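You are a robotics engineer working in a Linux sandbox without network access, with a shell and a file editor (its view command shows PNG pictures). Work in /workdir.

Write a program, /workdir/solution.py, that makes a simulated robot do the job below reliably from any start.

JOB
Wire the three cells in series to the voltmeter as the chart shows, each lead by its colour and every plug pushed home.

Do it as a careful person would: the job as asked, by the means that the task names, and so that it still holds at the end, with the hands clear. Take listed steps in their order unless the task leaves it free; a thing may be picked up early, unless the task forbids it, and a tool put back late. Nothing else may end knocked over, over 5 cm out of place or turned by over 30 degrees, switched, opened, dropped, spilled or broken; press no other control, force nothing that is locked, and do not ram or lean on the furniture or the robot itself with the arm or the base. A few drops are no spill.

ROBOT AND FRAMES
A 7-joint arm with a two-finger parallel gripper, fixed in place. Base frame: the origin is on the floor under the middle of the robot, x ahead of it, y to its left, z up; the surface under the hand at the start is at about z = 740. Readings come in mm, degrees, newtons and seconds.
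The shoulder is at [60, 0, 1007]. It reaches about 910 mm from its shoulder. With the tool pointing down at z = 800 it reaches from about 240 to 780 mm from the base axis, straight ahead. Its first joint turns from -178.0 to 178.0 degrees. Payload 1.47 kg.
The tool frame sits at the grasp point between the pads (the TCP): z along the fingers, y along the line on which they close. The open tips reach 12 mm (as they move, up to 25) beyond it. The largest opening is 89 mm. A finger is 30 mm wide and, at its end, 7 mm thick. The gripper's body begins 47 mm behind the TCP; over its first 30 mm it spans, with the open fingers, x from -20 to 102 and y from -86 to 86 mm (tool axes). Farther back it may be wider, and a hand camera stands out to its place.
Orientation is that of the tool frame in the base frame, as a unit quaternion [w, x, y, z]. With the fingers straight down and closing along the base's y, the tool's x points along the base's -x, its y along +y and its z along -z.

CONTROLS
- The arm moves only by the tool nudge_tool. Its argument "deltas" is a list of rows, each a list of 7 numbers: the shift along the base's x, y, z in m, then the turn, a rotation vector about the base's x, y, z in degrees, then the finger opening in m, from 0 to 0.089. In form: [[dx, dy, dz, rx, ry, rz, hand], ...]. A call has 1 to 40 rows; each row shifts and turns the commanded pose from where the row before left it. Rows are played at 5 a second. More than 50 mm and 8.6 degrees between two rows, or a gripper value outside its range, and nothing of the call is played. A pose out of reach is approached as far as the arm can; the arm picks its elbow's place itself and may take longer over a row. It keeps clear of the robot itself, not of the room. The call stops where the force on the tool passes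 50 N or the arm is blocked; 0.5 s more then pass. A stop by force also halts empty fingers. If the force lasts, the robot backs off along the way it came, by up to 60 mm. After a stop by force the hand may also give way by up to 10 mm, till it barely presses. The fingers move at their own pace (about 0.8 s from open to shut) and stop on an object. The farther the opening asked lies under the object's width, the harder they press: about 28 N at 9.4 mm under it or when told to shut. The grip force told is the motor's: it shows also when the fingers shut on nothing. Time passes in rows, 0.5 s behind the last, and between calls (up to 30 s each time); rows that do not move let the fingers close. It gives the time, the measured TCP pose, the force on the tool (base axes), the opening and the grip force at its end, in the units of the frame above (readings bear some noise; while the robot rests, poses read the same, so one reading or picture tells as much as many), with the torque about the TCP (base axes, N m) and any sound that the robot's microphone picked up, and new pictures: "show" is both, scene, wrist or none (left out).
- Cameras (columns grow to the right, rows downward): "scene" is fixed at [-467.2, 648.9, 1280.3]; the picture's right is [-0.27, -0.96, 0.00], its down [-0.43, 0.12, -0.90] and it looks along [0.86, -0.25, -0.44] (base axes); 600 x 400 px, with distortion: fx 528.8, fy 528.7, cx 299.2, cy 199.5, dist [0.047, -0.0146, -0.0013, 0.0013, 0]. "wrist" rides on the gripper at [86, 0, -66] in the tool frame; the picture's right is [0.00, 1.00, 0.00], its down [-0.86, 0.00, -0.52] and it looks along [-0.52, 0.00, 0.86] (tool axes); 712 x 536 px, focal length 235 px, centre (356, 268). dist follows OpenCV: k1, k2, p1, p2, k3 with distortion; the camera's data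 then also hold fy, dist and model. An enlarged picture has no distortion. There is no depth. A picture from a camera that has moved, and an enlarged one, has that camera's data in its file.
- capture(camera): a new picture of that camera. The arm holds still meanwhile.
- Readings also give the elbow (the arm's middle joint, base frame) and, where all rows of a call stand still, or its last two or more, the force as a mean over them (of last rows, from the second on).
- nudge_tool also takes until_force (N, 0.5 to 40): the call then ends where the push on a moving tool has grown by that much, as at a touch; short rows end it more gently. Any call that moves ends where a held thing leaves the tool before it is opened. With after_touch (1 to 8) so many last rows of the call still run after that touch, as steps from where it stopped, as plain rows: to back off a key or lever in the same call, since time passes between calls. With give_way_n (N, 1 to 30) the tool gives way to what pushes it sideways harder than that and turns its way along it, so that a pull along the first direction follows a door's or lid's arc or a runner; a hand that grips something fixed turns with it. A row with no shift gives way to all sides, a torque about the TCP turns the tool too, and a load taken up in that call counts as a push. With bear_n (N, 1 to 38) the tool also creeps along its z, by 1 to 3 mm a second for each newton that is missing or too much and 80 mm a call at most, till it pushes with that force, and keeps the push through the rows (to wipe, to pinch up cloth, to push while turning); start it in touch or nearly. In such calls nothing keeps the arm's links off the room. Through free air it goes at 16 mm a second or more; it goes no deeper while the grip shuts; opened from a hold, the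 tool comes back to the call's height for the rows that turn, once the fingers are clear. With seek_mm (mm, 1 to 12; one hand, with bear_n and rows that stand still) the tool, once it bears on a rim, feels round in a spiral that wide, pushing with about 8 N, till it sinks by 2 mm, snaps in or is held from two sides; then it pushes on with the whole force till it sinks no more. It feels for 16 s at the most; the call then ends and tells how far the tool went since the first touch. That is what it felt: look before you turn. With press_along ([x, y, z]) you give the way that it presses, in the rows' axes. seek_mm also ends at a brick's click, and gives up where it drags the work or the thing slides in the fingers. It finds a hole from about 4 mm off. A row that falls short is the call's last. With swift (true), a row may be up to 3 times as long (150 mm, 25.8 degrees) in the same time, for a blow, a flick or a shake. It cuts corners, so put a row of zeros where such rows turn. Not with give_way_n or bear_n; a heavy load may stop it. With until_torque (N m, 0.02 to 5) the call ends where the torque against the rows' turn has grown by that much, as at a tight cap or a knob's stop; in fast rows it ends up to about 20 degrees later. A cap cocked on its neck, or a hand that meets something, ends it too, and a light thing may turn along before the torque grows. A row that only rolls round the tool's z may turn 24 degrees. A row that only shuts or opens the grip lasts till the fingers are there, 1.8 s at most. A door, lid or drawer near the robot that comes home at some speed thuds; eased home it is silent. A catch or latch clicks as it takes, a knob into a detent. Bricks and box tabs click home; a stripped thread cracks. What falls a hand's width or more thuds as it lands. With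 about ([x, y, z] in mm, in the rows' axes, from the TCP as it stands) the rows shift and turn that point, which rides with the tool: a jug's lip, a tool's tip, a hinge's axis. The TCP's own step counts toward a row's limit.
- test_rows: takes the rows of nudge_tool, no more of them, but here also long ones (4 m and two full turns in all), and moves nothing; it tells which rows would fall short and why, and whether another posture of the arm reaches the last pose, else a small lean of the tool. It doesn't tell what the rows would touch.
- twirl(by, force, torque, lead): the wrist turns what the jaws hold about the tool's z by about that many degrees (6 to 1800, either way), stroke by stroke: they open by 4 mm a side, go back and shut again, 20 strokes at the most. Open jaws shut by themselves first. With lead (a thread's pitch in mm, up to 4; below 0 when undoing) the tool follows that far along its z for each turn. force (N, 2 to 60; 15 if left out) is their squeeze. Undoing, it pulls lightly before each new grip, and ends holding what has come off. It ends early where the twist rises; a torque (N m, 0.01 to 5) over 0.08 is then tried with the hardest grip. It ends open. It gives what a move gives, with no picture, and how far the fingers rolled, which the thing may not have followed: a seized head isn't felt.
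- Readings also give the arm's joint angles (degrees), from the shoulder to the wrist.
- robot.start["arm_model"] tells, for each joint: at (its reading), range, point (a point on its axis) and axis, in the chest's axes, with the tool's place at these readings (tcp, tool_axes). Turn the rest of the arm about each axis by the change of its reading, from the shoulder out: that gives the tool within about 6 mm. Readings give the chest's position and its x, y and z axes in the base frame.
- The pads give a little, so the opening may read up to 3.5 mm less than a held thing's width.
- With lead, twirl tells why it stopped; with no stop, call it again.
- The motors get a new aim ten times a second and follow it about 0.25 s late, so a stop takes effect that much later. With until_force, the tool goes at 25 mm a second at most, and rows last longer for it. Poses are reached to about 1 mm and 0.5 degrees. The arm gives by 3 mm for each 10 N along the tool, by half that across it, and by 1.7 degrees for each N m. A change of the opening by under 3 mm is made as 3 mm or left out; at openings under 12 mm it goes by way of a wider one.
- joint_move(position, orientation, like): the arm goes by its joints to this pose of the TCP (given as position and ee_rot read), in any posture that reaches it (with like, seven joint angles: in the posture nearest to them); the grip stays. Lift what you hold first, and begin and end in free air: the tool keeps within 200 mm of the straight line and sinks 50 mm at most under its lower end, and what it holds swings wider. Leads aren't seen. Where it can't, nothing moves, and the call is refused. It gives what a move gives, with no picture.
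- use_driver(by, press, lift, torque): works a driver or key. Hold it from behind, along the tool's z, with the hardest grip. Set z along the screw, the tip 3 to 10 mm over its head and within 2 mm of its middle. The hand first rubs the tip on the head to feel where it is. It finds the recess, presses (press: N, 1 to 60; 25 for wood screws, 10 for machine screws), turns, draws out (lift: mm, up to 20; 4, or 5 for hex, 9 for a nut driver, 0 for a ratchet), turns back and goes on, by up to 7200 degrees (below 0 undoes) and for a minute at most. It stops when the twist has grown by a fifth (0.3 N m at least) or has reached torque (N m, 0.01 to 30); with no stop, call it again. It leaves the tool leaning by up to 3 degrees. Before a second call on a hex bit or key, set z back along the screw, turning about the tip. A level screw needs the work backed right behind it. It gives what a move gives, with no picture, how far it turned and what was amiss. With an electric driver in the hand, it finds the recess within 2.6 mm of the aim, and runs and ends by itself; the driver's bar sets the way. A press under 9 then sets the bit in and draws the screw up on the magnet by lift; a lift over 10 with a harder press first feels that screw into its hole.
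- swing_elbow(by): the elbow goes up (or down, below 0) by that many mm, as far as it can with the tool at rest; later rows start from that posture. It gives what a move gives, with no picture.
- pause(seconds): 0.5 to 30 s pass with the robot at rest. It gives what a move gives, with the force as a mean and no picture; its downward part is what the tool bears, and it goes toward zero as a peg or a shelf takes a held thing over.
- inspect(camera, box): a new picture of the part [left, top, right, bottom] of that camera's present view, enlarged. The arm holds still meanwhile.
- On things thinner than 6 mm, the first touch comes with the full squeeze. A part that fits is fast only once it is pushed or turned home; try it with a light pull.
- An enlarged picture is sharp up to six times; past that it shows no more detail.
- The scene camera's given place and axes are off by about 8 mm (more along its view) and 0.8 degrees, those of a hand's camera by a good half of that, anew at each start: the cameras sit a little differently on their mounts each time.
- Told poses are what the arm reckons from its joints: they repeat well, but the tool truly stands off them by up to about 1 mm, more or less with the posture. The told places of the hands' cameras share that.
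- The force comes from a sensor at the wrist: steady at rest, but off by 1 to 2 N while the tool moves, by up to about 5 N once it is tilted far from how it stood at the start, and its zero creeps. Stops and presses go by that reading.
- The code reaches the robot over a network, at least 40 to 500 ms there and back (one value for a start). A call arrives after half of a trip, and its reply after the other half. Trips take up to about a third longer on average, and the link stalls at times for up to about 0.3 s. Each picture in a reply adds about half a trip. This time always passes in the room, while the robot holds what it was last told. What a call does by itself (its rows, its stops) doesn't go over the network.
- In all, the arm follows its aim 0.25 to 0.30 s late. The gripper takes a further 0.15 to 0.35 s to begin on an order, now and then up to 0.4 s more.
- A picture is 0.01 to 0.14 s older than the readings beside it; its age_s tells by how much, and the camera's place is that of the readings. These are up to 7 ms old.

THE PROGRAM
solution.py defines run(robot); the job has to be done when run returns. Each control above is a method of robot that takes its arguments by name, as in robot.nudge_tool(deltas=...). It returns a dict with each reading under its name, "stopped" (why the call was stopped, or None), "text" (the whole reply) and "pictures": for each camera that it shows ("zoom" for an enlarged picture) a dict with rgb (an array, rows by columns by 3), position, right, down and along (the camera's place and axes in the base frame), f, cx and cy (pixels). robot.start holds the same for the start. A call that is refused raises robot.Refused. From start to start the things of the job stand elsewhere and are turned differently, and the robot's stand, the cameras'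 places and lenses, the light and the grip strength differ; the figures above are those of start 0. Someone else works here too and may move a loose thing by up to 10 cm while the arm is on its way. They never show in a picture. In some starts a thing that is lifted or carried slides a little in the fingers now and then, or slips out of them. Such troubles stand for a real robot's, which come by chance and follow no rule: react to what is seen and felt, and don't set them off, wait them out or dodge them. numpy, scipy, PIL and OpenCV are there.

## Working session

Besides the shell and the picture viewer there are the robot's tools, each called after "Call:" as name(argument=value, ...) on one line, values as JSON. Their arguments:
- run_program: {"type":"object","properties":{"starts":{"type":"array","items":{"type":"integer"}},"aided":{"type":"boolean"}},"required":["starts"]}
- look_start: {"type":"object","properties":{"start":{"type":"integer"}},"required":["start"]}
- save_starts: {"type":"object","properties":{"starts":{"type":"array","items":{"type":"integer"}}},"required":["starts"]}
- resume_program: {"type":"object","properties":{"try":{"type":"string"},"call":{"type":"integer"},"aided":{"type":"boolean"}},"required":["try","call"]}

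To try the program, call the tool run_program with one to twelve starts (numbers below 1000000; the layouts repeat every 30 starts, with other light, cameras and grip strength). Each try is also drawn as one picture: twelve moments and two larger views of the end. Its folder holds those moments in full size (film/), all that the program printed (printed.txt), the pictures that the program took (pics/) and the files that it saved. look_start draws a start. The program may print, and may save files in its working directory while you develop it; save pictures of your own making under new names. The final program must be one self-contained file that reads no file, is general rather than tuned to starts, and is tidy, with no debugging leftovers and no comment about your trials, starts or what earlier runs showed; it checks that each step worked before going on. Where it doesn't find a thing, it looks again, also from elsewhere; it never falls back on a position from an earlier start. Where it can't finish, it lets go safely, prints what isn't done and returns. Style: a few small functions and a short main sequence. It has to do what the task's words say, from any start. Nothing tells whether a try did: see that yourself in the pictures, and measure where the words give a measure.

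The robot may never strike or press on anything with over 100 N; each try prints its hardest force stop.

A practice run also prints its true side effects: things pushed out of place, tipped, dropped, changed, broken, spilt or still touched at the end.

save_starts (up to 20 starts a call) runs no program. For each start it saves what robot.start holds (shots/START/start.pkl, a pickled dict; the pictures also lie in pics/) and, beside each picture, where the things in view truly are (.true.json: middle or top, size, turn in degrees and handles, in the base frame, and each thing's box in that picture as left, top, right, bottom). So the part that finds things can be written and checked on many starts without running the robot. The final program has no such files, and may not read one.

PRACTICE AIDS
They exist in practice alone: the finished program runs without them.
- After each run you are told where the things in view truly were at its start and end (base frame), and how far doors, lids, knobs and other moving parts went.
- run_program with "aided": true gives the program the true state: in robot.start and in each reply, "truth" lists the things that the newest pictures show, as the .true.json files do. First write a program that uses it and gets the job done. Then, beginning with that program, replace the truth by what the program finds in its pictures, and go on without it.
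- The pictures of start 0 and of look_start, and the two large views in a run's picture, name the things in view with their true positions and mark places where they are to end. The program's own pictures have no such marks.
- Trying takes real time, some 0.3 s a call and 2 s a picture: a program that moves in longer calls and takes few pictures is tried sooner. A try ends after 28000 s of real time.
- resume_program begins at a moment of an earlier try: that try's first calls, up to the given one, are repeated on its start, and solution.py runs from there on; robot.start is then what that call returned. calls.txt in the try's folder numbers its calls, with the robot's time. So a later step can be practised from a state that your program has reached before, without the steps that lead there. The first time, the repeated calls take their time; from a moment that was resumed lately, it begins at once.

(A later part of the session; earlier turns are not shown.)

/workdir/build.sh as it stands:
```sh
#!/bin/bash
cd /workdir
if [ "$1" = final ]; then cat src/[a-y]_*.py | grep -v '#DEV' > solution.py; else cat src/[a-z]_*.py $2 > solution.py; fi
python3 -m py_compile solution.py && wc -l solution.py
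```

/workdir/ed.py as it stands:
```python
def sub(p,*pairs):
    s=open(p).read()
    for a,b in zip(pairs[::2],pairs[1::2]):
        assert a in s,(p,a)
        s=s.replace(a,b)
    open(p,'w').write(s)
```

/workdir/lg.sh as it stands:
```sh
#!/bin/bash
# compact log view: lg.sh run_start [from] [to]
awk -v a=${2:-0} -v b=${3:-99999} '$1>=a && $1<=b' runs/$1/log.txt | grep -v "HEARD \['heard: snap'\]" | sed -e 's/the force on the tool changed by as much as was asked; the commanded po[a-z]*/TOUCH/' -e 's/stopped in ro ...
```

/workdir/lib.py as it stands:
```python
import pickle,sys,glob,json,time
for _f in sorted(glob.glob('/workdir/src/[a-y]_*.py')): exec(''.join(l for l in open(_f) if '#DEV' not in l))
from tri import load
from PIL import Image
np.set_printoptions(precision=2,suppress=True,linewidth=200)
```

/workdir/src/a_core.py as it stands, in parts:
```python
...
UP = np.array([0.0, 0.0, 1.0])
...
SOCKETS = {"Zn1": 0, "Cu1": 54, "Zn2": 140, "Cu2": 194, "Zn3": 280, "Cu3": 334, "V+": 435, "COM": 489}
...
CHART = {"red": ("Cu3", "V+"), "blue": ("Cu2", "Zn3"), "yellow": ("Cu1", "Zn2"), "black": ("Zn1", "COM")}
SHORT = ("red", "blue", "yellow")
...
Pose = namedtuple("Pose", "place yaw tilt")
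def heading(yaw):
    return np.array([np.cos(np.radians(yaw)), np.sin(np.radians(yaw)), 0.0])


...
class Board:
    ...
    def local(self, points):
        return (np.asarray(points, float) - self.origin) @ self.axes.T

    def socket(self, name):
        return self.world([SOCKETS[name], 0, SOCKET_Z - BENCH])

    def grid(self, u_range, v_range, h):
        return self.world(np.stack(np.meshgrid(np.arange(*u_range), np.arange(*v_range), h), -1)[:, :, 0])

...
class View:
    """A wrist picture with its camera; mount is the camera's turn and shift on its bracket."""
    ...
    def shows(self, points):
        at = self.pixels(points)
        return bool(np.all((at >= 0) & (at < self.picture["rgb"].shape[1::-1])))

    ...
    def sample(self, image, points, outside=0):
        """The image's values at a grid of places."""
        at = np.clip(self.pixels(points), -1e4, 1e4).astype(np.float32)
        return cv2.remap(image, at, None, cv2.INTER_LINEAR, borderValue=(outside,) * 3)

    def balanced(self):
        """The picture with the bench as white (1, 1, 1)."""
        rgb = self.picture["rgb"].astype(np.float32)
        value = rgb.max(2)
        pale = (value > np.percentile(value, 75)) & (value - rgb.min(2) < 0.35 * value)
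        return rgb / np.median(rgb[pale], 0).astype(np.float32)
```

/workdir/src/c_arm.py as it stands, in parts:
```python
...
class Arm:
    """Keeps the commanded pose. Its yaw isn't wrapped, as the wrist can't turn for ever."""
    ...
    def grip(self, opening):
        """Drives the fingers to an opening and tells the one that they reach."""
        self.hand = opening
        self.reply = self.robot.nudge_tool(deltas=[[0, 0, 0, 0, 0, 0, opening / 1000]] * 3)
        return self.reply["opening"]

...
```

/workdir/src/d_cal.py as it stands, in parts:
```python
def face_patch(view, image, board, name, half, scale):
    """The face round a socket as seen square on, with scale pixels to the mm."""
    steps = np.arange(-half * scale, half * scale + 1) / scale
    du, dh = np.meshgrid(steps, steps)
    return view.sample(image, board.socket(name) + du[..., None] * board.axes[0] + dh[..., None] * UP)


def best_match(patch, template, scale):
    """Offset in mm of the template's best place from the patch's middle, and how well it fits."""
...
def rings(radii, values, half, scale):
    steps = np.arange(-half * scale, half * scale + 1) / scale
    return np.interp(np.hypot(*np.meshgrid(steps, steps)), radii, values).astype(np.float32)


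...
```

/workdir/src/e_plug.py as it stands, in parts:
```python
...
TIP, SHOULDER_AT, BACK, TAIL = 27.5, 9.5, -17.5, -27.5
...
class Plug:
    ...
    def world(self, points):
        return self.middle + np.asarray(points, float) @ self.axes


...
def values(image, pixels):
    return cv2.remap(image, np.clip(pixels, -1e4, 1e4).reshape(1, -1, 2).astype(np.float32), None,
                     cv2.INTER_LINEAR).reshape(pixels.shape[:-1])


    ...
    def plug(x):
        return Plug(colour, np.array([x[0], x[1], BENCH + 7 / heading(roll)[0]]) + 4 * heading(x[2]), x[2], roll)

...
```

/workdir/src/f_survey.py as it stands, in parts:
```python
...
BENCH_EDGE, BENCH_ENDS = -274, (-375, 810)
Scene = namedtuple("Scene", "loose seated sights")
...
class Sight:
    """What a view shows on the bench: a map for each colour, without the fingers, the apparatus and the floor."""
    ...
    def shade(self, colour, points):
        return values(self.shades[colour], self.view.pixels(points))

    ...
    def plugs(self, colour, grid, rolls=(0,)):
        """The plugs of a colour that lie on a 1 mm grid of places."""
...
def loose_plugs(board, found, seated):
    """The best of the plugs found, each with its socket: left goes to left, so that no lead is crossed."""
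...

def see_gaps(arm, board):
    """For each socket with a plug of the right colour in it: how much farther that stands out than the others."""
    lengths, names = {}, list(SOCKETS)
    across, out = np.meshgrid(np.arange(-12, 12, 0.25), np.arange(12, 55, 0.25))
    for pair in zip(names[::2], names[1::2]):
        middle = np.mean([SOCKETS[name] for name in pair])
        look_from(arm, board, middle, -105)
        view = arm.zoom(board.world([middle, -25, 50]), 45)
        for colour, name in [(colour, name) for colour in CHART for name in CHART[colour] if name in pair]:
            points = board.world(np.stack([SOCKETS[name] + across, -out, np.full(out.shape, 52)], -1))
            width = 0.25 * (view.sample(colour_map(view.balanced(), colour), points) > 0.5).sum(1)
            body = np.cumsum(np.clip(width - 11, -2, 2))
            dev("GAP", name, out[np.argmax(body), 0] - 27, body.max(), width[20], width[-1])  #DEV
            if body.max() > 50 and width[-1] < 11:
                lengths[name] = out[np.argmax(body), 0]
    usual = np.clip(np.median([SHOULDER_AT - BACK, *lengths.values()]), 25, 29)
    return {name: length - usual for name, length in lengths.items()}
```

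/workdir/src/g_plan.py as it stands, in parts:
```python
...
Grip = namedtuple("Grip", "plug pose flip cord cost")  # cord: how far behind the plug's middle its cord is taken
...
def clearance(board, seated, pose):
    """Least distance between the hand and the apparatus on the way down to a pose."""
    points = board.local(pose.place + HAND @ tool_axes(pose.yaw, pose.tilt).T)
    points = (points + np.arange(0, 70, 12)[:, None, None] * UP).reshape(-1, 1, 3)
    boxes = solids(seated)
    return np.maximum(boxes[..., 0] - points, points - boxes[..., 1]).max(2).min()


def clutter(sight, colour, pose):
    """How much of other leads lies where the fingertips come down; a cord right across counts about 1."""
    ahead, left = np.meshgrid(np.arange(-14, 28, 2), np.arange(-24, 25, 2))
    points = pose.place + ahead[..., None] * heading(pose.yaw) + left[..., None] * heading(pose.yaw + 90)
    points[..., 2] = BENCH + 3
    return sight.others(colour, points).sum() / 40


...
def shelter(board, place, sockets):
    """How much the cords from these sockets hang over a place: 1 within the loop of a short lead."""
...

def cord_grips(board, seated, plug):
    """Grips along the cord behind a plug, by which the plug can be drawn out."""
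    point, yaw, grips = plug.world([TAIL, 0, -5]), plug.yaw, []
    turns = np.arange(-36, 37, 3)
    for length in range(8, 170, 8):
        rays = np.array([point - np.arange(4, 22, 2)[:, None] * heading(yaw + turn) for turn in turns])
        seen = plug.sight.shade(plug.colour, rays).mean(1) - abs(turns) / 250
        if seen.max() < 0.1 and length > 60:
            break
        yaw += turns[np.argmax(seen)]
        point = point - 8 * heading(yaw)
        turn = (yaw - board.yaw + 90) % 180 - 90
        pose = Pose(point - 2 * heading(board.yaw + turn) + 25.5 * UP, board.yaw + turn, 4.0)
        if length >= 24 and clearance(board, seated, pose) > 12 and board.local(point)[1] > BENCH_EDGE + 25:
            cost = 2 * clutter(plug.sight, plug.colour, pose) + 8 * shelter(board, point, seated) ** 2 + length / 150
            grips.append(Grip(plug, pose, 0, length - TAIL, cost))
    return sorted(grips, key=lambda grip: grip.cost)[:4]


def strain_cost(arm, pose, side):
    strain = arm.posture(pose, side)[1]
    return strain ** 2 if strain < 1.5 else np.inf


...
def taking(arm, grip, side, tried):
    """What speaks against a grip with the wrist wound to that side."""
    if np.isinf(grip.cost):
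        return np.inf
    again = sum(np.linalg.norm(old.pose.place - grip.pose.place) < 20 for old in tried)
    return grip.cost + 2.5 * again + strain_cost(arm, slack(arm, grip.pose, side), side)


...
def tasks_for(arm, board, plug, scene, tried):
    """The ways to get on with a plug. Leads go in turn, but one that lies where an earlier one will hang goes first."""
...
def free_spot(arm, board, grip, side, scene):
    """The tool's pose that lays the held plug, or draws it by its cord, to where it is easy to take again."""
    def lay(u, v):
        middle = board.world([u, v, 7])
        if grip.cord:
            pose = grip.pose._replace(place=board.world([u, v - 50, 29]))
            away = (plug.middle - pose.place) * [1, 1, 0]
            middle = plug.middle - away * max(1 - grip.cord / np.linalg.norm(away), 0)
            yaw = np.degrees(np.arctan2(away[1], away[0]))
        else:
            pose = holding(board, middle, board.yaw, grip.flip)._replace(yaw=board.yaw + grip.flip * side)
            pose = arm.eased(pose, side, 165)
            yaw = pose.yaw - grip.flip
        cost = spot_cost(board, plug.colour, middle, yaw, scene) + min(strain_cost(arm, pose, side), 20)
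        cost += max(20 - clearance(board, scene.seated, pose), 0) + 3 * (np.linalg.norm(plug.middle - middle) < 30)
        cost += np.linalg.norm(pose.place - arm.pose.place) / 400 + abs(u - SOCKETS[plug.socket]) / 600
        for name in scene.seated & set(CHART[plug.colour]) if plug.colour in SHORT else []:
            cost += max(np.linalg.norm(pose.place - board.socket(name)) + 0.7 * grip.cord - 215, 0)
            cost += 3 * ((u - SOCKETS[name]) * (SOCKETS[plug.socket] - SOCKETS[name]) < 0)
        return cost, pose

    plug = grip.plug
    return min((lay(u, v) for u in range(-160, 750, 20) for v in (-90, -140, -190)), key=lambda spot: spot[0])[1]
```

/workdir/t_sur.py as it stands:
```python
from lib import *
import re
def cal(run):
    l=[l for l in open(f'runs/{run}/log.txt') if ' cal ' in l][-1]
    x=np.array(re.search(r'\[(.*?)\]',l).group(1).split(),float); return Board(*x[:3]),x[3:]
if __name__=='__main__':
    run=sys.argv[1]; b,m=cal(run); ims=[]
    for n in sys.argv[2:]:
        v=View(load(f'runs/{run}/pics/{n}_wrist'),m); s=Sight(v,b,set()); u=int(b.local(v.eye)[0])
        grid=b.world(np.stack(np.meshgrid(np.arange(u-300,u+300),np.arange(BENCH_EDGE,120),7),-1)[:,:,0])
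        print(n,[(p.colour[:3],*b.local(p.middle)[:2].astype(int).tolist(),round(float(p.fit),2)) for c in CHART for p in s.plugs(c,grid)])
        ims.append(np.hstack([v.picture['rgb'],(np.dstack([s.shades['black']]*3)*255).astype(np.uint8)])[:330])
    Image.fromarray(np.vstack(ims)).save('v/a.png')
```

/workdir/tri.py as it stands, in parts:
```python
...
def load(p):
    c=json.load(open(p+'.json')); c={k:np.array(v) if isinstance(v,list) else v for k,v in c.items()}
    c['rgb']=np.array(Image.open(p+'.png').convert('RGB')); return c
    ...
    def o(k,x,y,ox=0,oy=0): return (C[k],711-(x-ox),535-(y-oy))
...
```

```bash
cd /workdir; cat > crop.py <<'E'
"""crop.py cols run:call,... : for surveys, top view of the bench (u range, v range) from the best sight"""
import sys,glob
from lib import *
from t_sur import cal
from PIL import Image,ImageDraw
def pic(run,n):
    calls=[int(l.split()[0]) for l in open(f'runs/{run}/calls.txt') if 'capture' in l or 'inspect' in l]
    fs=sorted(glob.glob(f'runs/{run}/pics/*.png'),key=lambda f:int(f.split('/')[-1].split('_')[0]))[2:]
    i=max(k for k,c in enumerate(calls) if c<=n); return load(fs[i][:-4]),calls[i]
if __name__=='__main__':
    cols=int(sys.argv[1]); u0,u1=map(int,sys.argv[2].split(',')); ims=[]
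    for a in sys.argv[3:]:
        run,ns=a.split(':'); b,m=cal(run)
        for n in map(int,ns.split(',')):
            vs=[View(pic(run,k)[0],m) for k in (n,n-3)]
            v=min(vs,key=lambda v:abs(b.local(v.eye)[0]-(u0+u1)/2))
            im=Image.fromarray(v.sample(v.picture['rgb'],b.grid((u0,u1),(-280,60),7))[::-1]); ImageDraw.Draw(im).text((3,3),f'{run[-2:]}:{n}',fill=(255,0,255)); ims.append(im)
    w,h=ims[0].size; M=Image.new('RGB',(w*cols,h*((len(ims)+cols-1)//cols)))
    for k,i in enumerate(ims): M.paste(i,(k%cols*w,k//cols*h))
    M.save('v/a.png')
E
python3 crop.py 4 20,380 027_start56:97,124,140,156,172,188,206,224,241,259,274,307; W=200 ./lg.sh 027_start56 97 307 | grep -vE "swing|SURVEY"
```

```text
 97 252s opts Cu2:s-0.2 Zn3:s-0.8 Cu1:s+12.1 Zn2:s+12.1 Zn1:s-24.1 COM:s+24.2
 97 252s TASK blue [-14. -76.] side -1 -> Cu2 seat cost 0.25 grip 0.08
101 260s hover 0.91 roll 0 [-0.2 -1.5 0. ] -0.71 clutter 0.17
104 267s grip 13.90 [0.0, 0.2, 0.2] [0.8 0.5 -0.7]
104 267s bring side -1
104 267s SPREAD 280 -1
110 314s held blue edge -1.5 pin 3.1 fill 62 fit 0.85 p -0.0 reach 0.0 y -0.1 z 0.3 true None None o 13.90 J [75 5 -18 135 4 46 -171]
113 319s hole Cu2 0.24 -0.35 0.87
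114 321s aim [0.5 6.2 -0.2]
115 323s poke [-0.1 -10.6 0.9] [-0.2 -2.9 -1.3]
116 326s move row 10: TOUCH left [15.3 17.9 1. ] F [-1.2, -1.0, -0.9] J [64 16 -8 131 0 19 -169] o 13.90 
116 326s push 22 [194.5 -26.1 68.7] [-0.1 -1.6 -0.9] True
124 346s opts Zn3:k+5.7 Cu1:s+12.1 Zn2:s+12.1 Zn3:s+13.9 COM:s+24.1 Zn1:f-28.1 Zn1:k+29.4 Zn1:s+35.2 Zn3:f-inf
124 346s TASK blue [209. -48.] cord side 1 -> Zn3 lay cost 5.65 grip 0.48
129 360s grip 2.90 [-0.2, 0.3, 0.3] [0.3 0. -0.2]
129 360s bring side 1
130 361s LAY [260. -140. 29.] 10.65
140 387s opts Zn3:k+5.3 Zn3:s+6.5 Cu1:s+12.1 Zn2:s+12.1 COM:s+24.1 Zn1:f-28.2 Zn1:k+29.4 Zn1:s+34.9 Zn3:f-inf
140 387s TASK blue [219. -53.] cord side 1 -> Zn3 lay cost 5.27 grip 0.27
145 400s grip 2.90 [0.0, 0.3, 0.2] [-1.2 1.2 -1.1]
145 400s bring side 1
146 402s LAY [280. -140. 29.] 32.91
156 428s opts Zn3:k-5.5 Zn3:s-8.2 Cu1:s+12.1 Zn2:s+12.1 COM:s+24.1 Zn1:f-28.1 Zn1:k+29.5 Zn1:s+35.3 Zn3:f-inf
156 428s TASK blue [265. -89.] cord side -1 -> Zn3 lay cost 5.54 grip 0.16
161 443s grip 2.90 [-0.1, 0.4, 0.0] [1. -0.6 -0.4]
161 443s bring side -1
162 444s LAY [200. -140. 29.] 0.40
172 472s opts Zn3:k-5.2 Zn3:s+9.1 Cu1:s+12.1 Zn2:s+12.1 Zn3:f-12.5 COM:s+24.1 Zn1:f-28.2 Zn1:k+29.5 Zn1:s+33.6
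172 472s TASK blue [192. -85.] cord side -1 -> Zn3 lay cost 5.24 grip 0.23
177 483s grip 2.90 [0.3, 0.2, 0.1] [0. 0.1 -0.5]
177 483s bring side -1
178 484s LAY [280. -140. 29.] -82.71
188 509s opts Zn3:f-5.2 Zn3:k+5.4 Cu1:s+12.1 Zn2:s+12.1 COM:s+24.1 Zn1:f-28.1 Zn1:k+29.4 Zn1:s+35.7 Zn3:s-inf
188 509s TASK blue [220. -117.] flip side -1 -> Zn3 lay cost 5.22 grip 0.89
192 517s hover 0.84 roll 0 [-0.1 0.3 0. ] 0.96 clutter 0.02
195 523s grip 14.50 [0.6, 2.7, 2.1] [-0.4 2.3 0.2]
195 523s bring side -1
196 524s move row 1: the held thing left the tool; the commanded pose is now the measured one left [-28.6 -31.1 56.7] F [1.4, 1.9, 0.4] J [52 10 4 144 -38 22 -87] o 14.50 
196 524s LAY [214.1 -122.9 30.5] -47.12
197 526s move row 1: TOUCH left [0. -0. 0.5] F [0.4, 0.2, 0.3] J [51 8 5 145 -36 23 -90] o 14.50 
198 527s move row 2: TOUCH left [-0.5 -0.7 -1.6] F [1.3, 2.4, 1.5] J [51 10 4 144 -38 22 -87] o 14.80 
206 548s opts Zn3:f-8.2 Zn3:k-10.8 Cu1:s+12.1 Zn2:s+12.1 COM:s+24.1 Zn1:f-28.0 Zn1:k+29.4 Zn1:s+35.9 Zn3:s-inf
206 548s TASK blue [218. -113.] flip side -1 -> Zn3 lay cost 8.19 grip 1.28
210 556s hover 0.68 roll 0 [-1.6 -0.1 0. ] -1.65 clutter 0.09
213 562s grip 14.50 [0.4, -0.3, 3.8] [1.9 -0.4 0.9]
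213 562s bring side -1
214 566s move row 9: TOUCH left [-21.9 -21.5 -0.6] F [1.4, 2.9, -0.8] J [49 -4 6 151 -23 22 -124] o 14.50 
214 566s LAY [214.5 -119.9 30.5] -25.19
216 570s move row 9: TOUCH left [-0.1 1.5 -6.9] F [0.4, 1.4, 0.6] J [49 8 4 147 -36 15 -112] o 14.50 
224 592s opts Zn3:k-7.7 Zn3:f-10.4 Cu1:s+12.1 Zn2:s+12.1 COM:s+24.1 Zn1:f-28.2 Zn1:k+29.4 Zn1:s+35.9 Zn3:s-inf
224 592s TASK blue [225. -121.] cord side -1 -> Zn3 lay cost 7.72 grip 0.16
229 605s grip 2.30 [0.2, 0.7, 0.3] [0.5 -0.7 -1.2]
229 605s bring side -1
230 606s LAY [100. -140. 29.] -7.24
231 613s move row 10: TOUCH left [-45.6 16.3 0.7] F [2.6, 0.4, 0.5] J [57 11 6 139 -7 26 -148] o 2.30 
231 613s LAY [241.5 -74.2 27.5] -7.24
241 641s opts Zn3:f-4.7 Zn3:k-5.8 Cu1:s+12.1 Zn2:s+12.1 COM:s+24.1 Zn1:f-28.1 Zn1:k+29.4 Zn1:s+35.9 Zn3:s-inf
241 641s TASK blue [235. -124.] flip side -1 -> Zn3 lay cost 4.71 grip 0.03
245 650s hover 0.82 roll 0 [0.9 1.5 0. ] -0.67 clutter 0.22
248 656s grip 13.90 [0.3, 0.4, 0.4] [-1.3 0. -0.3]
248 656s bring side -1
249 666s LAY [280. -181. 30.5] -180.00
259 690s opts Zn3:s+2.8 Cu1:s+12.1 Zn2:s+12.1 COM:s+24.1 Zn1:f-28.1 Zn1:k+29.4 Zn1:s+35.7
259 690s TASK blue [278. -176.] side 1 -> Zn3 seat cost 2.79 grip 0.12
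263 697s hover 0.91 roll 0 [0.5 -1.3 0. ] -0.07 clutter 0.52
266 703s grip 4.10 [-1.4, -2.4, 15.2] [2.3 1.4 5.4]
274 724s opts Zn3:s+5.0 Zn3:k+5.9 Zn3:f-7.2 Cu1:s+12.1 Zn2:s+12.1 COM:s+24.1 Zn1:f-28.1 Zn1:k+29.4 Zn1:s+35.6
274 724s TASK blue [279. -162.] side 1 -> Zn3 seat cost 5.03 grip 0.26
278 732s hover 0.91 roll 0 [-0.6 -1. 0. ] -0.56 clutter 0.55
281 738s grip 14.50 [0.4, 0.2, 3.5] [0.7 -0.1 0.3]
281 738s bring side 1
285 744s held blue edge -3.4 pin 3.3 fill 52 fit 0.78 p -0.1 reach 0.0 y 1.9 z -1.5 true None None o 14.50 J [42 3 3 137 -2 45 169]
288 749s hole Zn3 0.17 -0.17 0.73
289 750s aim [-0.5 5.8 0.6]
290 753s poke [0.2 -9.6 -0. ] [-1. -4.2 2.4]
291 755s move row 10: TOUCH left [18.6 16.7 2.4] F [-2.0, 0.3, -0.8] J [60 15 -14 132 10 19 172] o 14.50 
291 755s push 22 [280.8 -27.6 70.1] [-1.6 -1.2 -0.8] True
293 760s move row 7: TOUCH left [2.1 1.4 149.3] F [-1.9, 0.5, -3.5] J [66 8 -21 132 6 27 176] o 25.50 
297 773s move row 7: TOUCH left [6.3 2.9 122.3] F [-1.8, 0.3, -6.2] J [89 6 -44 130 8 34 174] o 24.90 
307 794s opts Cu1:s+0.1 Zn2:s+0.1 COM:s+12.1 Zn1:f-16.1 Zn1:k+17.4 Zn1:s+24.1
307 794s TASK yellow [609. -91.] side 1 -> Cu1 seat cost 0.08 grip 0.00
```

View /workdir/v/a.png

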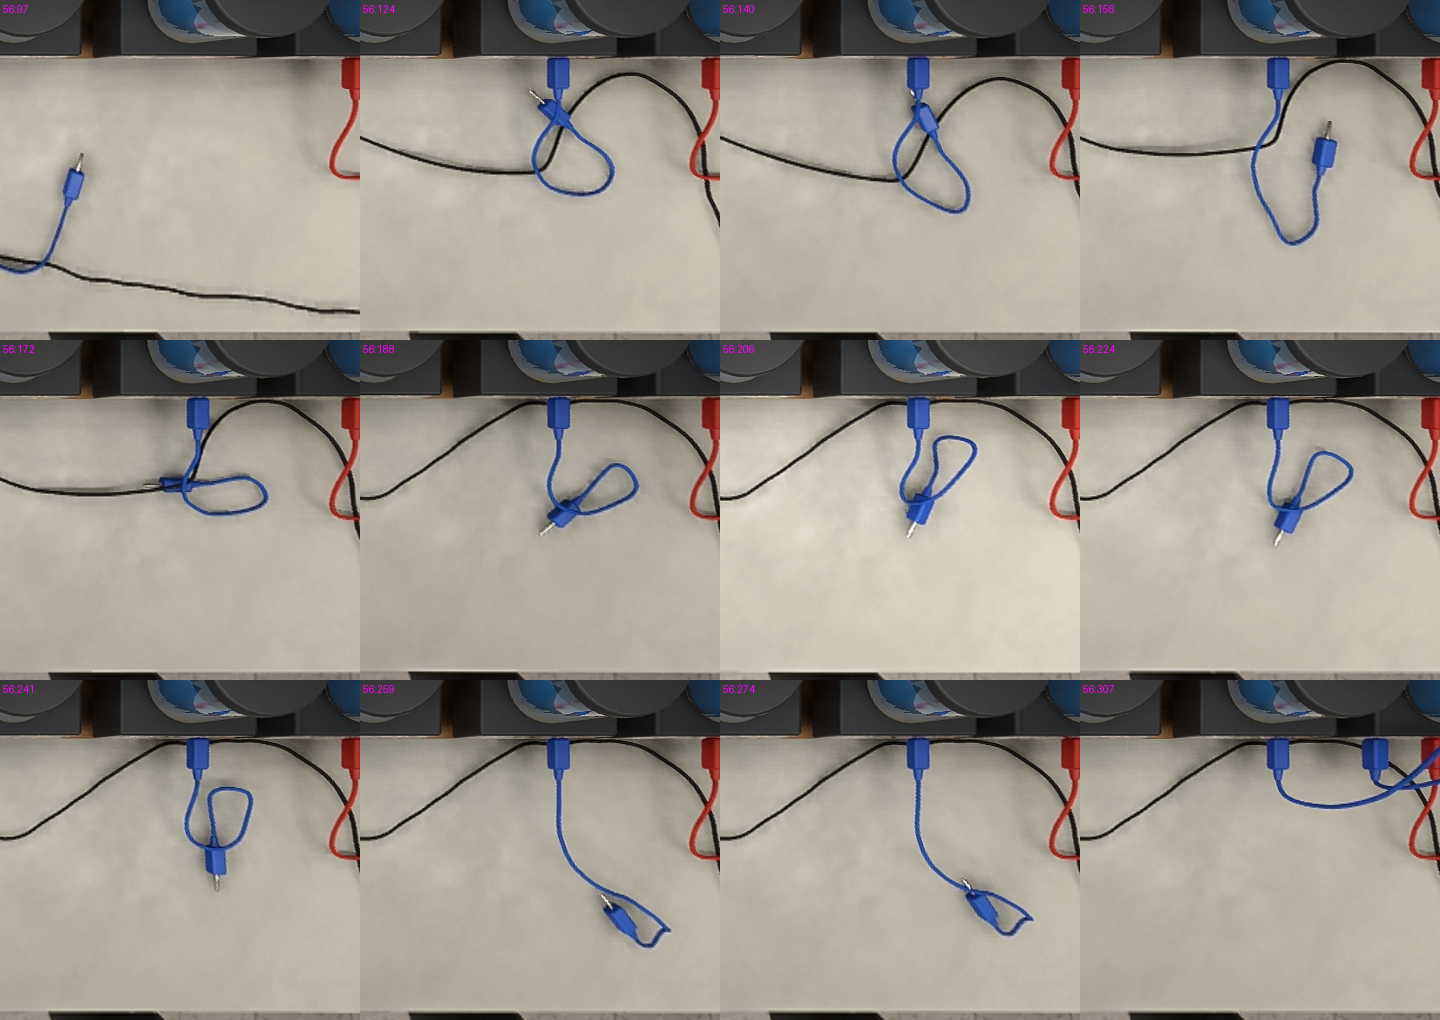

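```bash
cd /workdir; cat > t_cal3.py <<'E'
from lib import *
from t_sur import cal
def views(run):
    fs=sorted(glob.glob(f'runs/{run}/pics/*.png'),key=lambda f:int(f.split('/')[-1].split('_')[0]))[2:8]
    return [load(f[:-4]) for f in fs if 'wrist' in f][:5]
if __name__=='__main__':
  for run in sys.argv[1:]:
    b,m=cal(run); print(run,b.origin,b.yaw,m)
    for p in views(run):
        v=View(p,m); val=v.balanced().max(2);template = rings([2, 3, 11.3, 12.7], [0.3, 1, 1, 0], 14, 2); o=[]
        for k in list(SOCKETS)[:-1]:
            if not v.shows(b.socket(k) + np.outer([-30, 30], b.axes[0])): o.append(' '*17); continue
            d,fit=best_match(face_patch(v,val,b,k,30,2),template,2)
            o.append(f'{d[0]:5.1f},{d[1]:5.1f} {fit:.2f}'+('*' if fit>.88 else ' '))
        print(*o, p.get('age_s'), p['f'])
E
python3 t_cal3.py 027_start63 027_start58 027_start56 027_start49; head -30 runs/027_start63/calls.txt | cut -c1-150; cat runs/027_start63/pics/005_wrist.json
```

```text
027_start63 [313.7 581.5 740. ] 45.1 [ 0.2 -0.4 -0.4 -2.2 -7.  -6.1]
 -0.7, -0.5 0.96*  -0.3, -0.7 0.96*   0.3, -0.6 0.96*   0.6, -0.7 0.95*   0.9, -0.7 0.96*   1.3, -0.7 0.94*   1.5, -0.6 0.93* 0.028 234.6
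 -1.9,  0.4 0.97*  -1.2,  0.2 0.97*  -1.3,  0.1 0.94*  -0.0, -0.9 0.75   -1.4,  0.0 0.98*  -1.8, -0.1 0.97*  -3.7, -0.1 0.95* 0.016 234.6
                   -1.6,  0.1 0.98*  -0.4,  0.1 0.98* -10.3, -0.5 0.45    0.8,  0.2 0.97*   3.8, 13.1 0.37    1.7, -1.2 0.85  0.016 234.6
                                                                          0.1, -0.5 0.98*   0.6, -0.2 0.98*   1.1,  0.3 0.97* 0.026 234.6
                                                                         -1.3, -0.4 0.96*  -0.6, -0.2 0.98*  -0.1, -0.1 0.97* 0.021 234.6
027_start58 [349.5 543.2 740. ] 45.0 [-0.   0.4  0.1  2.3 -6.8 -7.1]
  0.1,  0.1 0.97*   0.2,  0.1 0.96*   0.3,  0.2 0.97*   0.4,  0.2 0.96*   0.5,  0.3 0.97*   0.5,  0.3 0.95*   0.6,  0.4 0.93* 0.08 234.6
 -0.6,  0.1 0.98*  -0.5,  0.0 0.98*  -0.8, -0.1 0.95*   0.4, -1.1 0.76   -0.3, -0.2 0.97*  -0.2, -0.1 0.97*  -0.4, -0.2 0.94* 0.095 234.6
                   -0.2,  0.2 0.98*   0.0,  0.2 0.98*  -7.0, -0.2 0.47    0.3,  0.2 0.98*  10.0,  9.2 0.40    3.2, -5.8 0.54  0.076 234.6
                                                                          0.4, -0.1 0.98*   0.6,  0.0 0.98*   0.8,  0.2 0.97* 0.086 234.6
                                                                         -0.1,  0.1 0.98*   0.0,  0.1 0.99*   0.1,  0.3 0.97* 0.076 234.6
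027_start56 [240.5 576.9 740. ] 45.1 [-0.2 -0.2  0.1  0.4 -2.2  1.4]
  0.4,  0.2 0.97*   0.2, -0.1 0.97*  -0.1, -0.4 0.97*   0.0, -0.5 0.97*  -0.0, -0.9 0.97*   0.1, -1.2 0.97*   0.5, -1.5 0.96* 0.048 234.6
  0.9, -0.1 0.98*   0.4, -0.2 0.97*   0.4, -0.1 0.98*   1.8, -1.7 0.48    0.5, -0.1 0.98*   1.0, -0.1 0.98*   1.7, -0.1 0.95* 0.045 234.6
                    0.3, -0.4 0.99*   0.1, -0.5 0.99*  16.0, -9.8 0.47    0.3, -0.7 0.97*  -4.9,  8.9 0.38   16.0, 13.5 0.23  0.02 234.6
                                                                         -0.3,  0.4 0.98*  -0.5,  0.2 0.99*  -0.6, -0.1 0.98* 0.041 234.6
                                                                          0.7,  0.0 0.98*   0.5, -0.0 0.99*   0.3, -0.0 0.98* 0.037 234.6
027_start49 [349.2 542.1 740. ] 44.9 [-0.2 -0.2 -0.1  1.7  3.1  6.6]
  0.7,  0.5 0.97*   0.7,  0.5 0.96*   0.5,  0.4 0.97*   0.5,  0.4 0.96*   0.4,  0.3 0.97*  -1.2, -0.1 0.79    0.2,  0.4 0.94* 0.029 234.6
  0.2,  0.5 0.98*  -1.3, -0.5 0.52   -0.7,  0.2 0.84  -11.1, 16.0 0.41    0.1,  0.2 0.97*   0.2,  0.1 0.97*   0.2,  0.4 0.93* 0.017 234.6
                    0.3, -0.1 0.98*   0.3, -0.1 0.98*   7.8,-12.9 0.56    0.4, -0.2 0.98*  -0.9,  3.2 0.52    8.5,-16.0 0.40  0.042 234.6
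                                                                          0.3,  0.2 0.98*   0.3,  0.2 0.98*   0.4,  0.2 0.97* 0.04 234.6
                                                                          0.1,  0.2 0.97*   0.1,  0.2 0.99*   0.0,  0.1 0.98* 0.036 234.6
1 1.3 s joint_move
2 3.3 s nudge_tool
3 4.4 s pause
4 4.5 s capture
5 6.4 s nudge_tool
6 7.5 s pause
7 7.6 s inspect
8 10.5 s nudge_tool
9 11.5 s pause
10 11.6 s capture
11 13.8 s nudge_tool
12 14.9 s pause
13 14.9 s capture
14 17.2 s nudge_tool
15 18.3 s pause
16 18.3 s capture
17 19.8 s nudge_tool
18 20.9 s pause
19 20.9 s capture
20 23.6 s nudge_tool
21 26.5 s joint_move
22 27.6 s pause
23 27.6 s capture
24 30.3 s joint_move
25 31.4 s pause
26 31.4 s capture
27 34.9 s joint_move
28 37.3 s nudge_tool
29 38.3 s pause
30 38.5 s inspectcat: runs/027_start63/pics/005_wrist.json: No such file or directory
```

```bash
cd /workdir; for r in runs/02[037]_*; do echo ${r#runs/} $(grep " cal " $r/log.txt | tail -1 | cut -d' ' -f5-) $(grep GAP $r/log.txt | head -8 | awk '{printf "%s ", $5}'); done
```

```text
020_start30 16s cal [242.8 648.5 45. -0.2 0.1 -0.1 -0. 1. 1.1] [6, 4, 3, 4, 3] 0.12 0.25 -0.25 0.00 0.25 0.00 0.00 0.00 0.00
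020_start32 17s cal [384. 578.3 45. -0.1 0.5 -0.1 -2.2 -2.9 4.8] [7, 5, 4, 3, 3] 0.12 0.00 0.00 0.00 0.00 -0.25 0.00 -0.50 -0.50
020_start34 16s cal [348. 612.6 45. 0.1 -0.1 0.3 0.1 -2.4 -2.4] [5, 4, 3, 4, 3] 0.06 -1.25 -1.50 -1.00 -1.00 -1.00 -0.75 -1.00 -1.00
020_start37 18s cal [311.8 649.3 45.1 0.3 0.1 -0.2 -2.6 0.2 1.5] [5, 4, 3, 3, 3] 0.16
020_start38 14s cal [313.8 507.6 44.9 0.2 -0.4 0.1 -5.1 -1.5 6. ] [6, 5, 2, 3, 3] 0.06 0.50 0.50 0.50 0.50 0.00 0.00 -0.25 -14.00
020_start39 20s cal [242.1 577.5 45.1 -0.1 0.1 -0.7 1.5 -0.5 -4.2] [6, 4, 3, 4, 3] 0.10 -0.25 -0.50 0.00 -0.25 0.50 0.25 0.25 0.00
020_start40 17s cal [243. 577.6 45. 0.6 -0.1 0.1 2.2 -1.5 9.4] [5, 5, 3, 3, 3] 0.22 0.75 0.50 0.75 0.75 1.25 1.00 0.75 0.75
020_start41 18s cal [383.5 578.9 45.1 0.1 -0.3 0. -1.5 2.4 -4.1] [6, 5, 3, 4, 3] 0.13 0.25 0.00 0.75 0.50 1.25 1.25 1.00 1.00
020_start42 13s cal [347.1 542.7 45.1 -0.2 0.4 0.3 -0.8 2.5 5.3] [6, 5, 2, 3, 3] 0.17
020_start43 17s cal [277.1 542.1 45. 0.1 0.1 0. 2.3 4.6 -0.3] [6, 4, 3, 4, 3] 0.10 -0.25 -0.25 0.00 0.00 -0.25 -0.25 -0.25 -0.50
020_start45 16s cal [419.8 542.7 44.9 -0. -0.1 -0. -0.4 -3.4 2.8] [7, 6, 3, 3, 3] 0.14 1.50 0.75 0.75 0.75 0.50 0.50 0.25 0.00
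020_start46 13s cal [348. 613. 45. -0.1 0.3 0.3 -1.7 2.2 -6.1] [6, 5, 3, 4, 3] 0.12 -0.50 -0.75 -1.00 -0.50 -0.75 -0.75 -0.75 -0.75
023_start47 16s cal [278.5 613.2 44.9 0.5 0.3 0.4 3.6 -2.2 -1.8] [7, 4, 3, 4, 3] 0.11 0.50 0.25 0.50 0.50 0.25 0.25 0.00 0.00
023_start48 17s cal [243. 648.8 45.1 0.2 -0.1 -0.1 0.7 -0.6 6.4] [7, 5, 3, 3, 3] 0.13 -0.25 -0.25 0.00 0.25 0.00 0.00 0.00 0.00
023_start50 17s cal [312.6 648.9 45. -0.3 -0.1 0.2 -2.1 0.1 10.2] [7, 4, 3, 3, 3] 0.13 0.75 0.50 0.25 0.50 0.25 0.25 0.00 -0.25
023_start51 18s cal [278.5 683.7 45. -0.3 -0.3 0.1 4.4 1.1 -12.9] [7, 6, 3, 4, 3] 0.11 -0.25 -0.50 -0.50 -0.50 -1.00 -1.00 -1.25 -1.25
023_start52 18s cal [313.3 506.9 45. -0.2 -0.2 0. -2.6 -0.3 -8.8] [6, 5, 3, 4, 3] 0.11 0.25 -0.25 -0.25 -0.25 0.00 -0.25 -0.25 -0.50
023_start53 14s cal [276.1 541.9 45.3 -0.3 -0. 0.4 -0.8 2. -0.3] [6, 5, 3, 4, 3] 0.29 -1.50 -1.75 -1.25 -1.00 -0.25 -0.25 0.75 0.50
023_start55 13s cal [348.4 612.4 45.1 -0.1 0.5 0.4 -0.8 -2.4 -8. ] [6, 4, 3, 4, 3] 0.68 -1.75 -2.00 -1.75 -2.00 -1.50 -1.75 -0.75 -0.50
023_start57 15s cal [242.6 578.4 45. 0. -0.2 -0.2 -1. -1.5 0.9] [6, 5, 3, 4, 3] 0.11 1.00 0.75 1.00 1.00 1.25 1.00 1.50 1.25
023_start65 15s cal [313.3 649.5 45.1 0.3 0.5 0.5 -3.3 -1.2 -4.2] [6, 5, 3, 4, 3] 0.24 -1.75 -1.75 -1.50 -1.25 -1.75 -1.75 -1.75 -2.00
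023_start67 15s cal [313. 648.7 44.9 0.2 -0.1 -0.1 -0.3 -4.1 2.4] [7, 5, 3, 3, 3] 0.19 -1.25 -1.50 -1.25 -1.25 -1.75 -2.00 -2.25 -2.25
023_start68 16s cal [311.8 506.7 45. -0.1 0.6 0.1 2.3 -1.8 7.4] [7, 4, 3, 3, 3] 0.31 -1.50 -1.75 -1.75 -2.00 -2.25 -1.50 -2.50 -2.75
023_start72 19s cal [347.6 541.6 45.1 0.3 0.2 0. -0.2 1.3 6.8] [6, 4, 3, 3, 3] 0.15 -1.25 -1.50 -1.25 -1.25 -1.25 -1.25 -0.75 -0.75
027_start44 25s cal [347.7 613.2 45.1 0.1 0.1 -0.3 -5.4 -0.1 13.8] [6, 5, 3, 2, 3] 0.13 -0.25 -0.25 -0.25 0.00 0.00 0.00 0.00 -15.00
027_start49 27s cal [349.2 542.1 44.9 -0.2 -0.2 -0.1 1.7 3.1 6.6] [6, 4, 3, 4, 3] 0.09 1.00 1.00 0.75 0.75 0.75 0.50 0.75 0.50
027_start54 23s cal [312.5 577.3 45.1 0.4 0. -0.5 0.6 -4.7 -11.3] [6, 4, 3, 4, 3] 0.13 -0.50 -1.00 -0.75 -0.75 -0.50 -0.50 -0.25 -0.25
027_start56 19s cal [240.5 576.9 45.1 -0.2 -0.2 0.1 0.4 -2.2 1.4] [7, 6, 3, 3, 3] 0.30 -1.00 -1.25 -0.75 -1.25 -1.00 -0.75 -1.75 -1.75
027_start58 25s cal [349.5 543.2 45. -0. 0.4 0.1 2.3 -6.8 -7.1] [7, 6, 3, 3, 3] 0.25 -0.25 -0.50 -0.50 -0.25 0.00 0.00 0.75 0.50
027_start59 26s cal [242.1 577.9 45. 0.1 -0.4 0. -0.4 -3.7 -3.3] [7, 6, 3, 3, 3] 0.18 -0.75 -0.75 -0.25 -0.25 -0.50 -0.50 -0.25 -0.25
027_start61 26s cal [348.2 613.1 45. -0.3 -0.2 -0. 2.5 0.6 -4.9] [7, 6, 3, 4, 3] 0.20 0.25 0.00 0.00 0.00 0.00 0.00 0.00 0.00
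027_start63 21s cal [313.7 581.5 45.1 0.2 -0.4 -0.4 -2.2 -7. -6.1] [7, 6, 3, 3, 3] 0.64 2.75 2.25 3.00 3.00 3.50 3.25 4.00 4.00
027_start66 23s cal [349.1 542.7 45. 0.3 0. -0.1 -0.1 -1.7 -5.9] [6, 4, 3, 4, 3] 0.12 0.75 0.75 0.50 0.50 0.50 0.25 0.50 0.25
027_start78 26s cal [241.9 647.5 45. -0. 0.2 -0.3 0.6 2.2 -7.8] [6, 4, 3, 4, 3] 0.29 -1.00 -1.00 -1.25 -1.25 -1.25 -1.25 -1.25 -1.25
027_start85 22s cal [347.5 613. 45.1 0.6 -0.4 -0.6 -1.9 -0.1 -0.8] [6, 4, 3, 3, 3] 0.12 0.25 0.00 0.25 0.25 0.50 0.50 0.75 0.75
027_start87 21s cal [242. 578. 45.1 0.2 -0.2 -0.1 -1.4 -6.2 -3.1] [7, 5, 3, 3, 3] 0.14 0.25 0.00 0.25 0.25 0.50 0.25 0.25 0.25
```

```bash
cd /workdir; cp -r src old/src_027; cat ed.py; cat t_plan.py
```

```text
def sub(p,*pairs):
    s=open(p).read()
    for a,b in zip(pairs[::2],pairs[1::2]):
        assert a in s,(p,a)
        s=s.replace(a,b)
    open(p,'w').write(s)
from t_sur import *
import os
class R: pass
for run in sorted(glob.glob('runs/020*')):
    run=os.path.basename(run); st=int(run.split('start')[1]); b,m=cal(run)
    if st==43: continue
    r=R(); r.start=pickle.load(open(f'shots/{st%30}/start.pkl','rb')); a=Arm(r); found=[];sights=[]
    for f in sorted(glob.glob(f'runs/{run}/pics/*_wrist.png'))[6:8]:
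        v=View(load(f[:-4]),m); s=Sight(v,b,set()); u=int(b.local(v.eye)[0]); sights.append(s)
        found+=[p for c in CHART for p in s.plugs(c,b.grid((u-300,u+300),(BENCH_EDGE,170),7))]
    sc=Scene(loose_plugs(b,found,set()),set(),sights); t=time.time(); T=[x for p in sc.loose for x in tasks_for(a,b,p,sc,[])]; task=cheapest(T); t1=time.time()
    best={}
    for x in sorted(T,key=lambda t:t.cost): best.setdefault((x.grip.plug.socket,"k" if x.grip.cord else "f" if x.grip.flip else "s" if x.seats else "l"),x)
    print(run,round(t1-t,1),*[f"{k[0]}:{k[1]}{'+' if t.side > 0 else '-'}{t.cost:.1f}" for k, t in best.items()])
    for x in T:
        if x.grip.flip and np.isfinite(x.cost):
            a.pose=x.grip.pose; p=free_spot(a,b,x.grip,x.side,sc); print('   flip',b.local(x.grip.plug.middle).round(),x.side,b.local(p.place).round(),round(p.yaw-b.yaw))
    a.steps([b.pose(0,-100,100,30)],12)
```

```bash
cd /workdir; python3 - <<'E'
from ed import sub
s=open('src/g_plan.py').read()
a=s.index('def cord_grips'); b=s.index('def strain_cost')
s=s[:a]+'''def trace(plug):
    """Follows the cord from the plug: for each 8 mm of its length the place and the direction back to the plug."""
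    point, yaw, turns = plug.world([TAIL, 0, -5]), plug.yaw, np.arange(-36, 37, 3)
    for length in range(8, 170 if plug.colour in SHORT else 420, 8):
        rays = np.array([point - np.arange(4, 22, 2)[:, None] * heading(yaw + turn) for turn in turns])
        seen = plug.sight.shade(plug.colour, rays).mean(1) - abs(turns) / 250
        if seen.max() < 0.1 and length > 60:
            return
        yaw += turns[np.argmax(seen)]
        point = point - 8 * heading(yaw)
        yield length, point, yaw


def cord_grips(board, seated, plug):
    """The best grips along the cord behind a plug, by which the plug can be drawn out."""
    grips = []
    for (length, point, yaw), askew in product(trace(plug), (0, -20, 20)):
        turn = (yaw + askew - board.yaw + 90) % 180 - 90
        pose = Pose(point - 2 * heading(board.yaw + turn) + 25.5 * UP, board.yaw + turn, 4.0)
        if length >= 24 and clearance(board, seated, pose) > 10 and board.local(point)[1] > BENCH_EDGE + 25:
            cost = 2 * clutter(plug.sight, plug.colour, pose) + 8 * shelter(board, point, seated) ** 2
            grips.append(Grip(plug, pose, 0, length - TAIL, cost + length / 150 + abs(askew) / 40))
    return sorted(grips, key=lambda grip: grip.cost)[:10:2]


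'''+s[b:]
open('src/g_plan.py','w').write(s)
sub('src/g_plan.py',
'''    again = sum(np.linalg.norm(old.pose.place - grip.pose.place) < 20 for old in tried)
''','''    again = sum(np.linalg.norm(old.pose.place - grip.pose.place) < 20
                for old in tried if bool(old.cord) == bool(grip.cord) and old.plug.colour == grip.plug.colour)
''',
'''        for name in scene.seated & set(CHART[plug.colour]) if plug.colour in SHORT else []:
            cost += max(np.linalg.norm(pose.place - board.socket(name)) + 0.7 * grip.cord - 215, 0)
''','''        for name in scene.seated & set(CHART[plug.colour]):
            cost += max(np.linalg.norm(pose.place - board.socket(name)) + 0.7 * grip.cord - tether, 0)
''',
'''    plug = grip.plug
    return min((lay''','''    plug = grip.plug
    tether = 215 if plug.colour in SHORT else 780
    return min((lay''')
sub('src/f_survey.py',
'''    usual = np.clip(np.median([SHOULDER_AT - BACK, *lengths.values()]), 25, 29)
    return {name: length - usual for name, length in lengths.items()}
''','''    return excess(lengths)
''',
'''def see_gaps''','''def excess(lengths):
    """By how much each plug stands out beyond the line that the plugs make."""
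    slopes = [(lengths[b] - lengths[a]) / (SOCKETS[b] - SOCKETS[a])
              for a, b in product(lengths, lengths) if SOCKETS[b] - SOCKETS[a] > 100]
    slope = np.clip(np.median([0, *slopes]), -0.006, 0.006)
    beyond = {name: length - SHOULDER_AT + BACK - slope * (SOCKETS[name] - 245) for name, length in lengths.items()}
    usual = np.clip(np.median([0, *beyond.values()]), -4, 4)
    return {name: length - usual for name, length in beyond.items()}


def see_gaps''')
E
cat > t_scene.py <<'E'
"""t_scene.py run call seated... : plan offline from the survey ending at that call"""
from crop import *
class R: pass
def scene(run,n,seated):
    st=int(run.split('start')[1]); b,m=cal(run)
    r=R(); r.start=pickle.load(open(f'shots/{st%30}/start.pkl','rb')); a=Arm(r); found=[];sights=[]
    for k in (n-3,n):
        v=View(pic(run,k)[0],m); s=Sight(v,b,seated); u=int(b.local(v.eye)[0]); sights.append(s)
        found+=[p for c in CHART for p in s.plugs(c,b.grid((u-300,u+300),(BENCH_EDGE,170),7))]
    return a,b,Scene(loose_plugs(b,found,seated),seated,sights)
if __name__=='__main__':
    run,n=sys.argv[1],int(sys.argv[2]); seated=set(sys.argv[3].split(',')) if len(sys.argv)>3 else set()
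    if sys.argv[3:4] and sys.argv[3][0]=='-': seated=set(SOCKETS)-set(sys.argv[3][1:].split(','))
    a,b,sc=scene(run,n,seated); t=time.time()
    T=sorted([x for p in sc.loose for x in tasks_for(a,b,p,sc,[])],key=lambda t:t.cost); print(time.time()-t)
    for x in T[:8]:
        g=x.grip; a.pose=g.pose
        print(g.plug.socket,round(x.cost,1),'side',x.side,'cord',g.cord,'flip',g.flip,b.local(g.pose.place).round(),round(g.pose.yaw-b.yaw), '' if x.seats or np.isinf(x.cost) else b.local(free_spot(a,b,g,x.side,sc).place).round())
    for p in sc.loose: print(p.socket,[tuple(b.local(q)[:2].round().astype(int).tolist()) for l,q,y in trace(p)][::4])
E
python3 t_scene.py 027_start44 243 -COM; python3 t_scene.py 027_start56 156 Cu3,V+,Cu2
```

```text
0.639164924621582
COM 7.3 side -1 cord 371.5 flip 0 [ 266. -174.   28.] -46 [ -80. -240.   29.]
COM 7.4 side -1 cord 379.5 flip 0 [ 260. -179.   28.] -46 [-160. -240.   29.]
COM 7.5 side -1 cord 395.5 flip 0 [ 249. -190.   28.] -46 [-100. -240.   29.]
COM 7.6 side -1 cord 411.5 flip 0 [ 237. -201.   28.] -46 [-100. -240.   29.]
COM 7.7 side -1 cord 355.5 flip 0 [ 278. -163.   28.] -46 [-140. -240.   29.]
COM inf side -1 cord 0 flip 0 [560.   6.  30.] -31 
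COM inf side 1 cord 0 flip 0 [560.   6.  30.] -31 
COM inf side -1 cord 0 flip 180 [573.  29.  30.] 149 
COM [(550, -9), (525, -30), (498, -45), (469, -60), (438, -67), (406, -71), (376, -79), (348, -94), (323, -114), (302, -138), (279, -161), (256, -184), (233, -206)]
0.5568058490753174
Zn3 0.7 side -1 cord 0 flip 0 [ 261. -105.   30.] -12 
Zn3 1.3 side 1 cord 0 flip 0 [ 261. -105.   30.] -12 
Cu1 12.1 side 1 cord 0 flip 0 [ 605. -108.   30.] -14 
Zn2 12.1 side 1 cord 0 flip 0 [ 705. -107.   30.] 3 
Cu1 13.5 side -1 cord 0 flip 0 [ 605. -108.   30.] -14 
COM 24.1 side 1 cord 0 flip 0 [ 533. -147.   30.] -23 
COM 25.2 side -1 cord 0 flip 0 [ 533. -147.   30.] -23 
Zn1 28.1 side -1 cord 0 flip 180 [-100.  -36.   30.] -112 [-100.  -81.   30.]
Zn3 [(259, -124), (259, -156), (244, -182), (220, -172), (205, -143), (197, -113)]
Cu1 [(601, -126), (595, -157), (604, -187), (631, -202), (663, -203), (692, -192)]
Zn2 [(707, -125), (706, -157), (696, -187), (669, -202), (637, -203), (608, -191)]
Zn1 [(-59, -52), (-28, -62), (2, -72), (32, -84), (63, -92), (95, -96), (126, -96), (158, -95), (190, -91), (218, -77), (229, -47)]
COM [(527, -165), (516, -195), (506, -225), (491, -253)]
```

```bash
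cd /workdir; ./build.sh dev; python3 -c "
import ast;ast.parse(open('solution.py').read())"; python3 - <<'E'
from lib import *
for L in ([2.25,2.75,3,3,3.25,3.5,4,4],[0,0,3,0,0.2,0,0,0],[0,0,0,0,0,0,3,3],[2.5,2.5],[0,3]):
    print(np.array(list(excess({n:27+x for n,x in zip(SOCKETS,L)}).values())))
print(excess({}))
E
```

```text
1197 solution.py
[-0.09  0.22  0.18  0.   -0.04  0.03  0.18  0.  ]
[0.  0.  3.  0.  0.2 0.  0.  0. ]
[ 0.84  0.52  0.   -0.32 -0.84 -1.16  1.23  0.91]
[0. 0.]
[0. 3.]
{}
```

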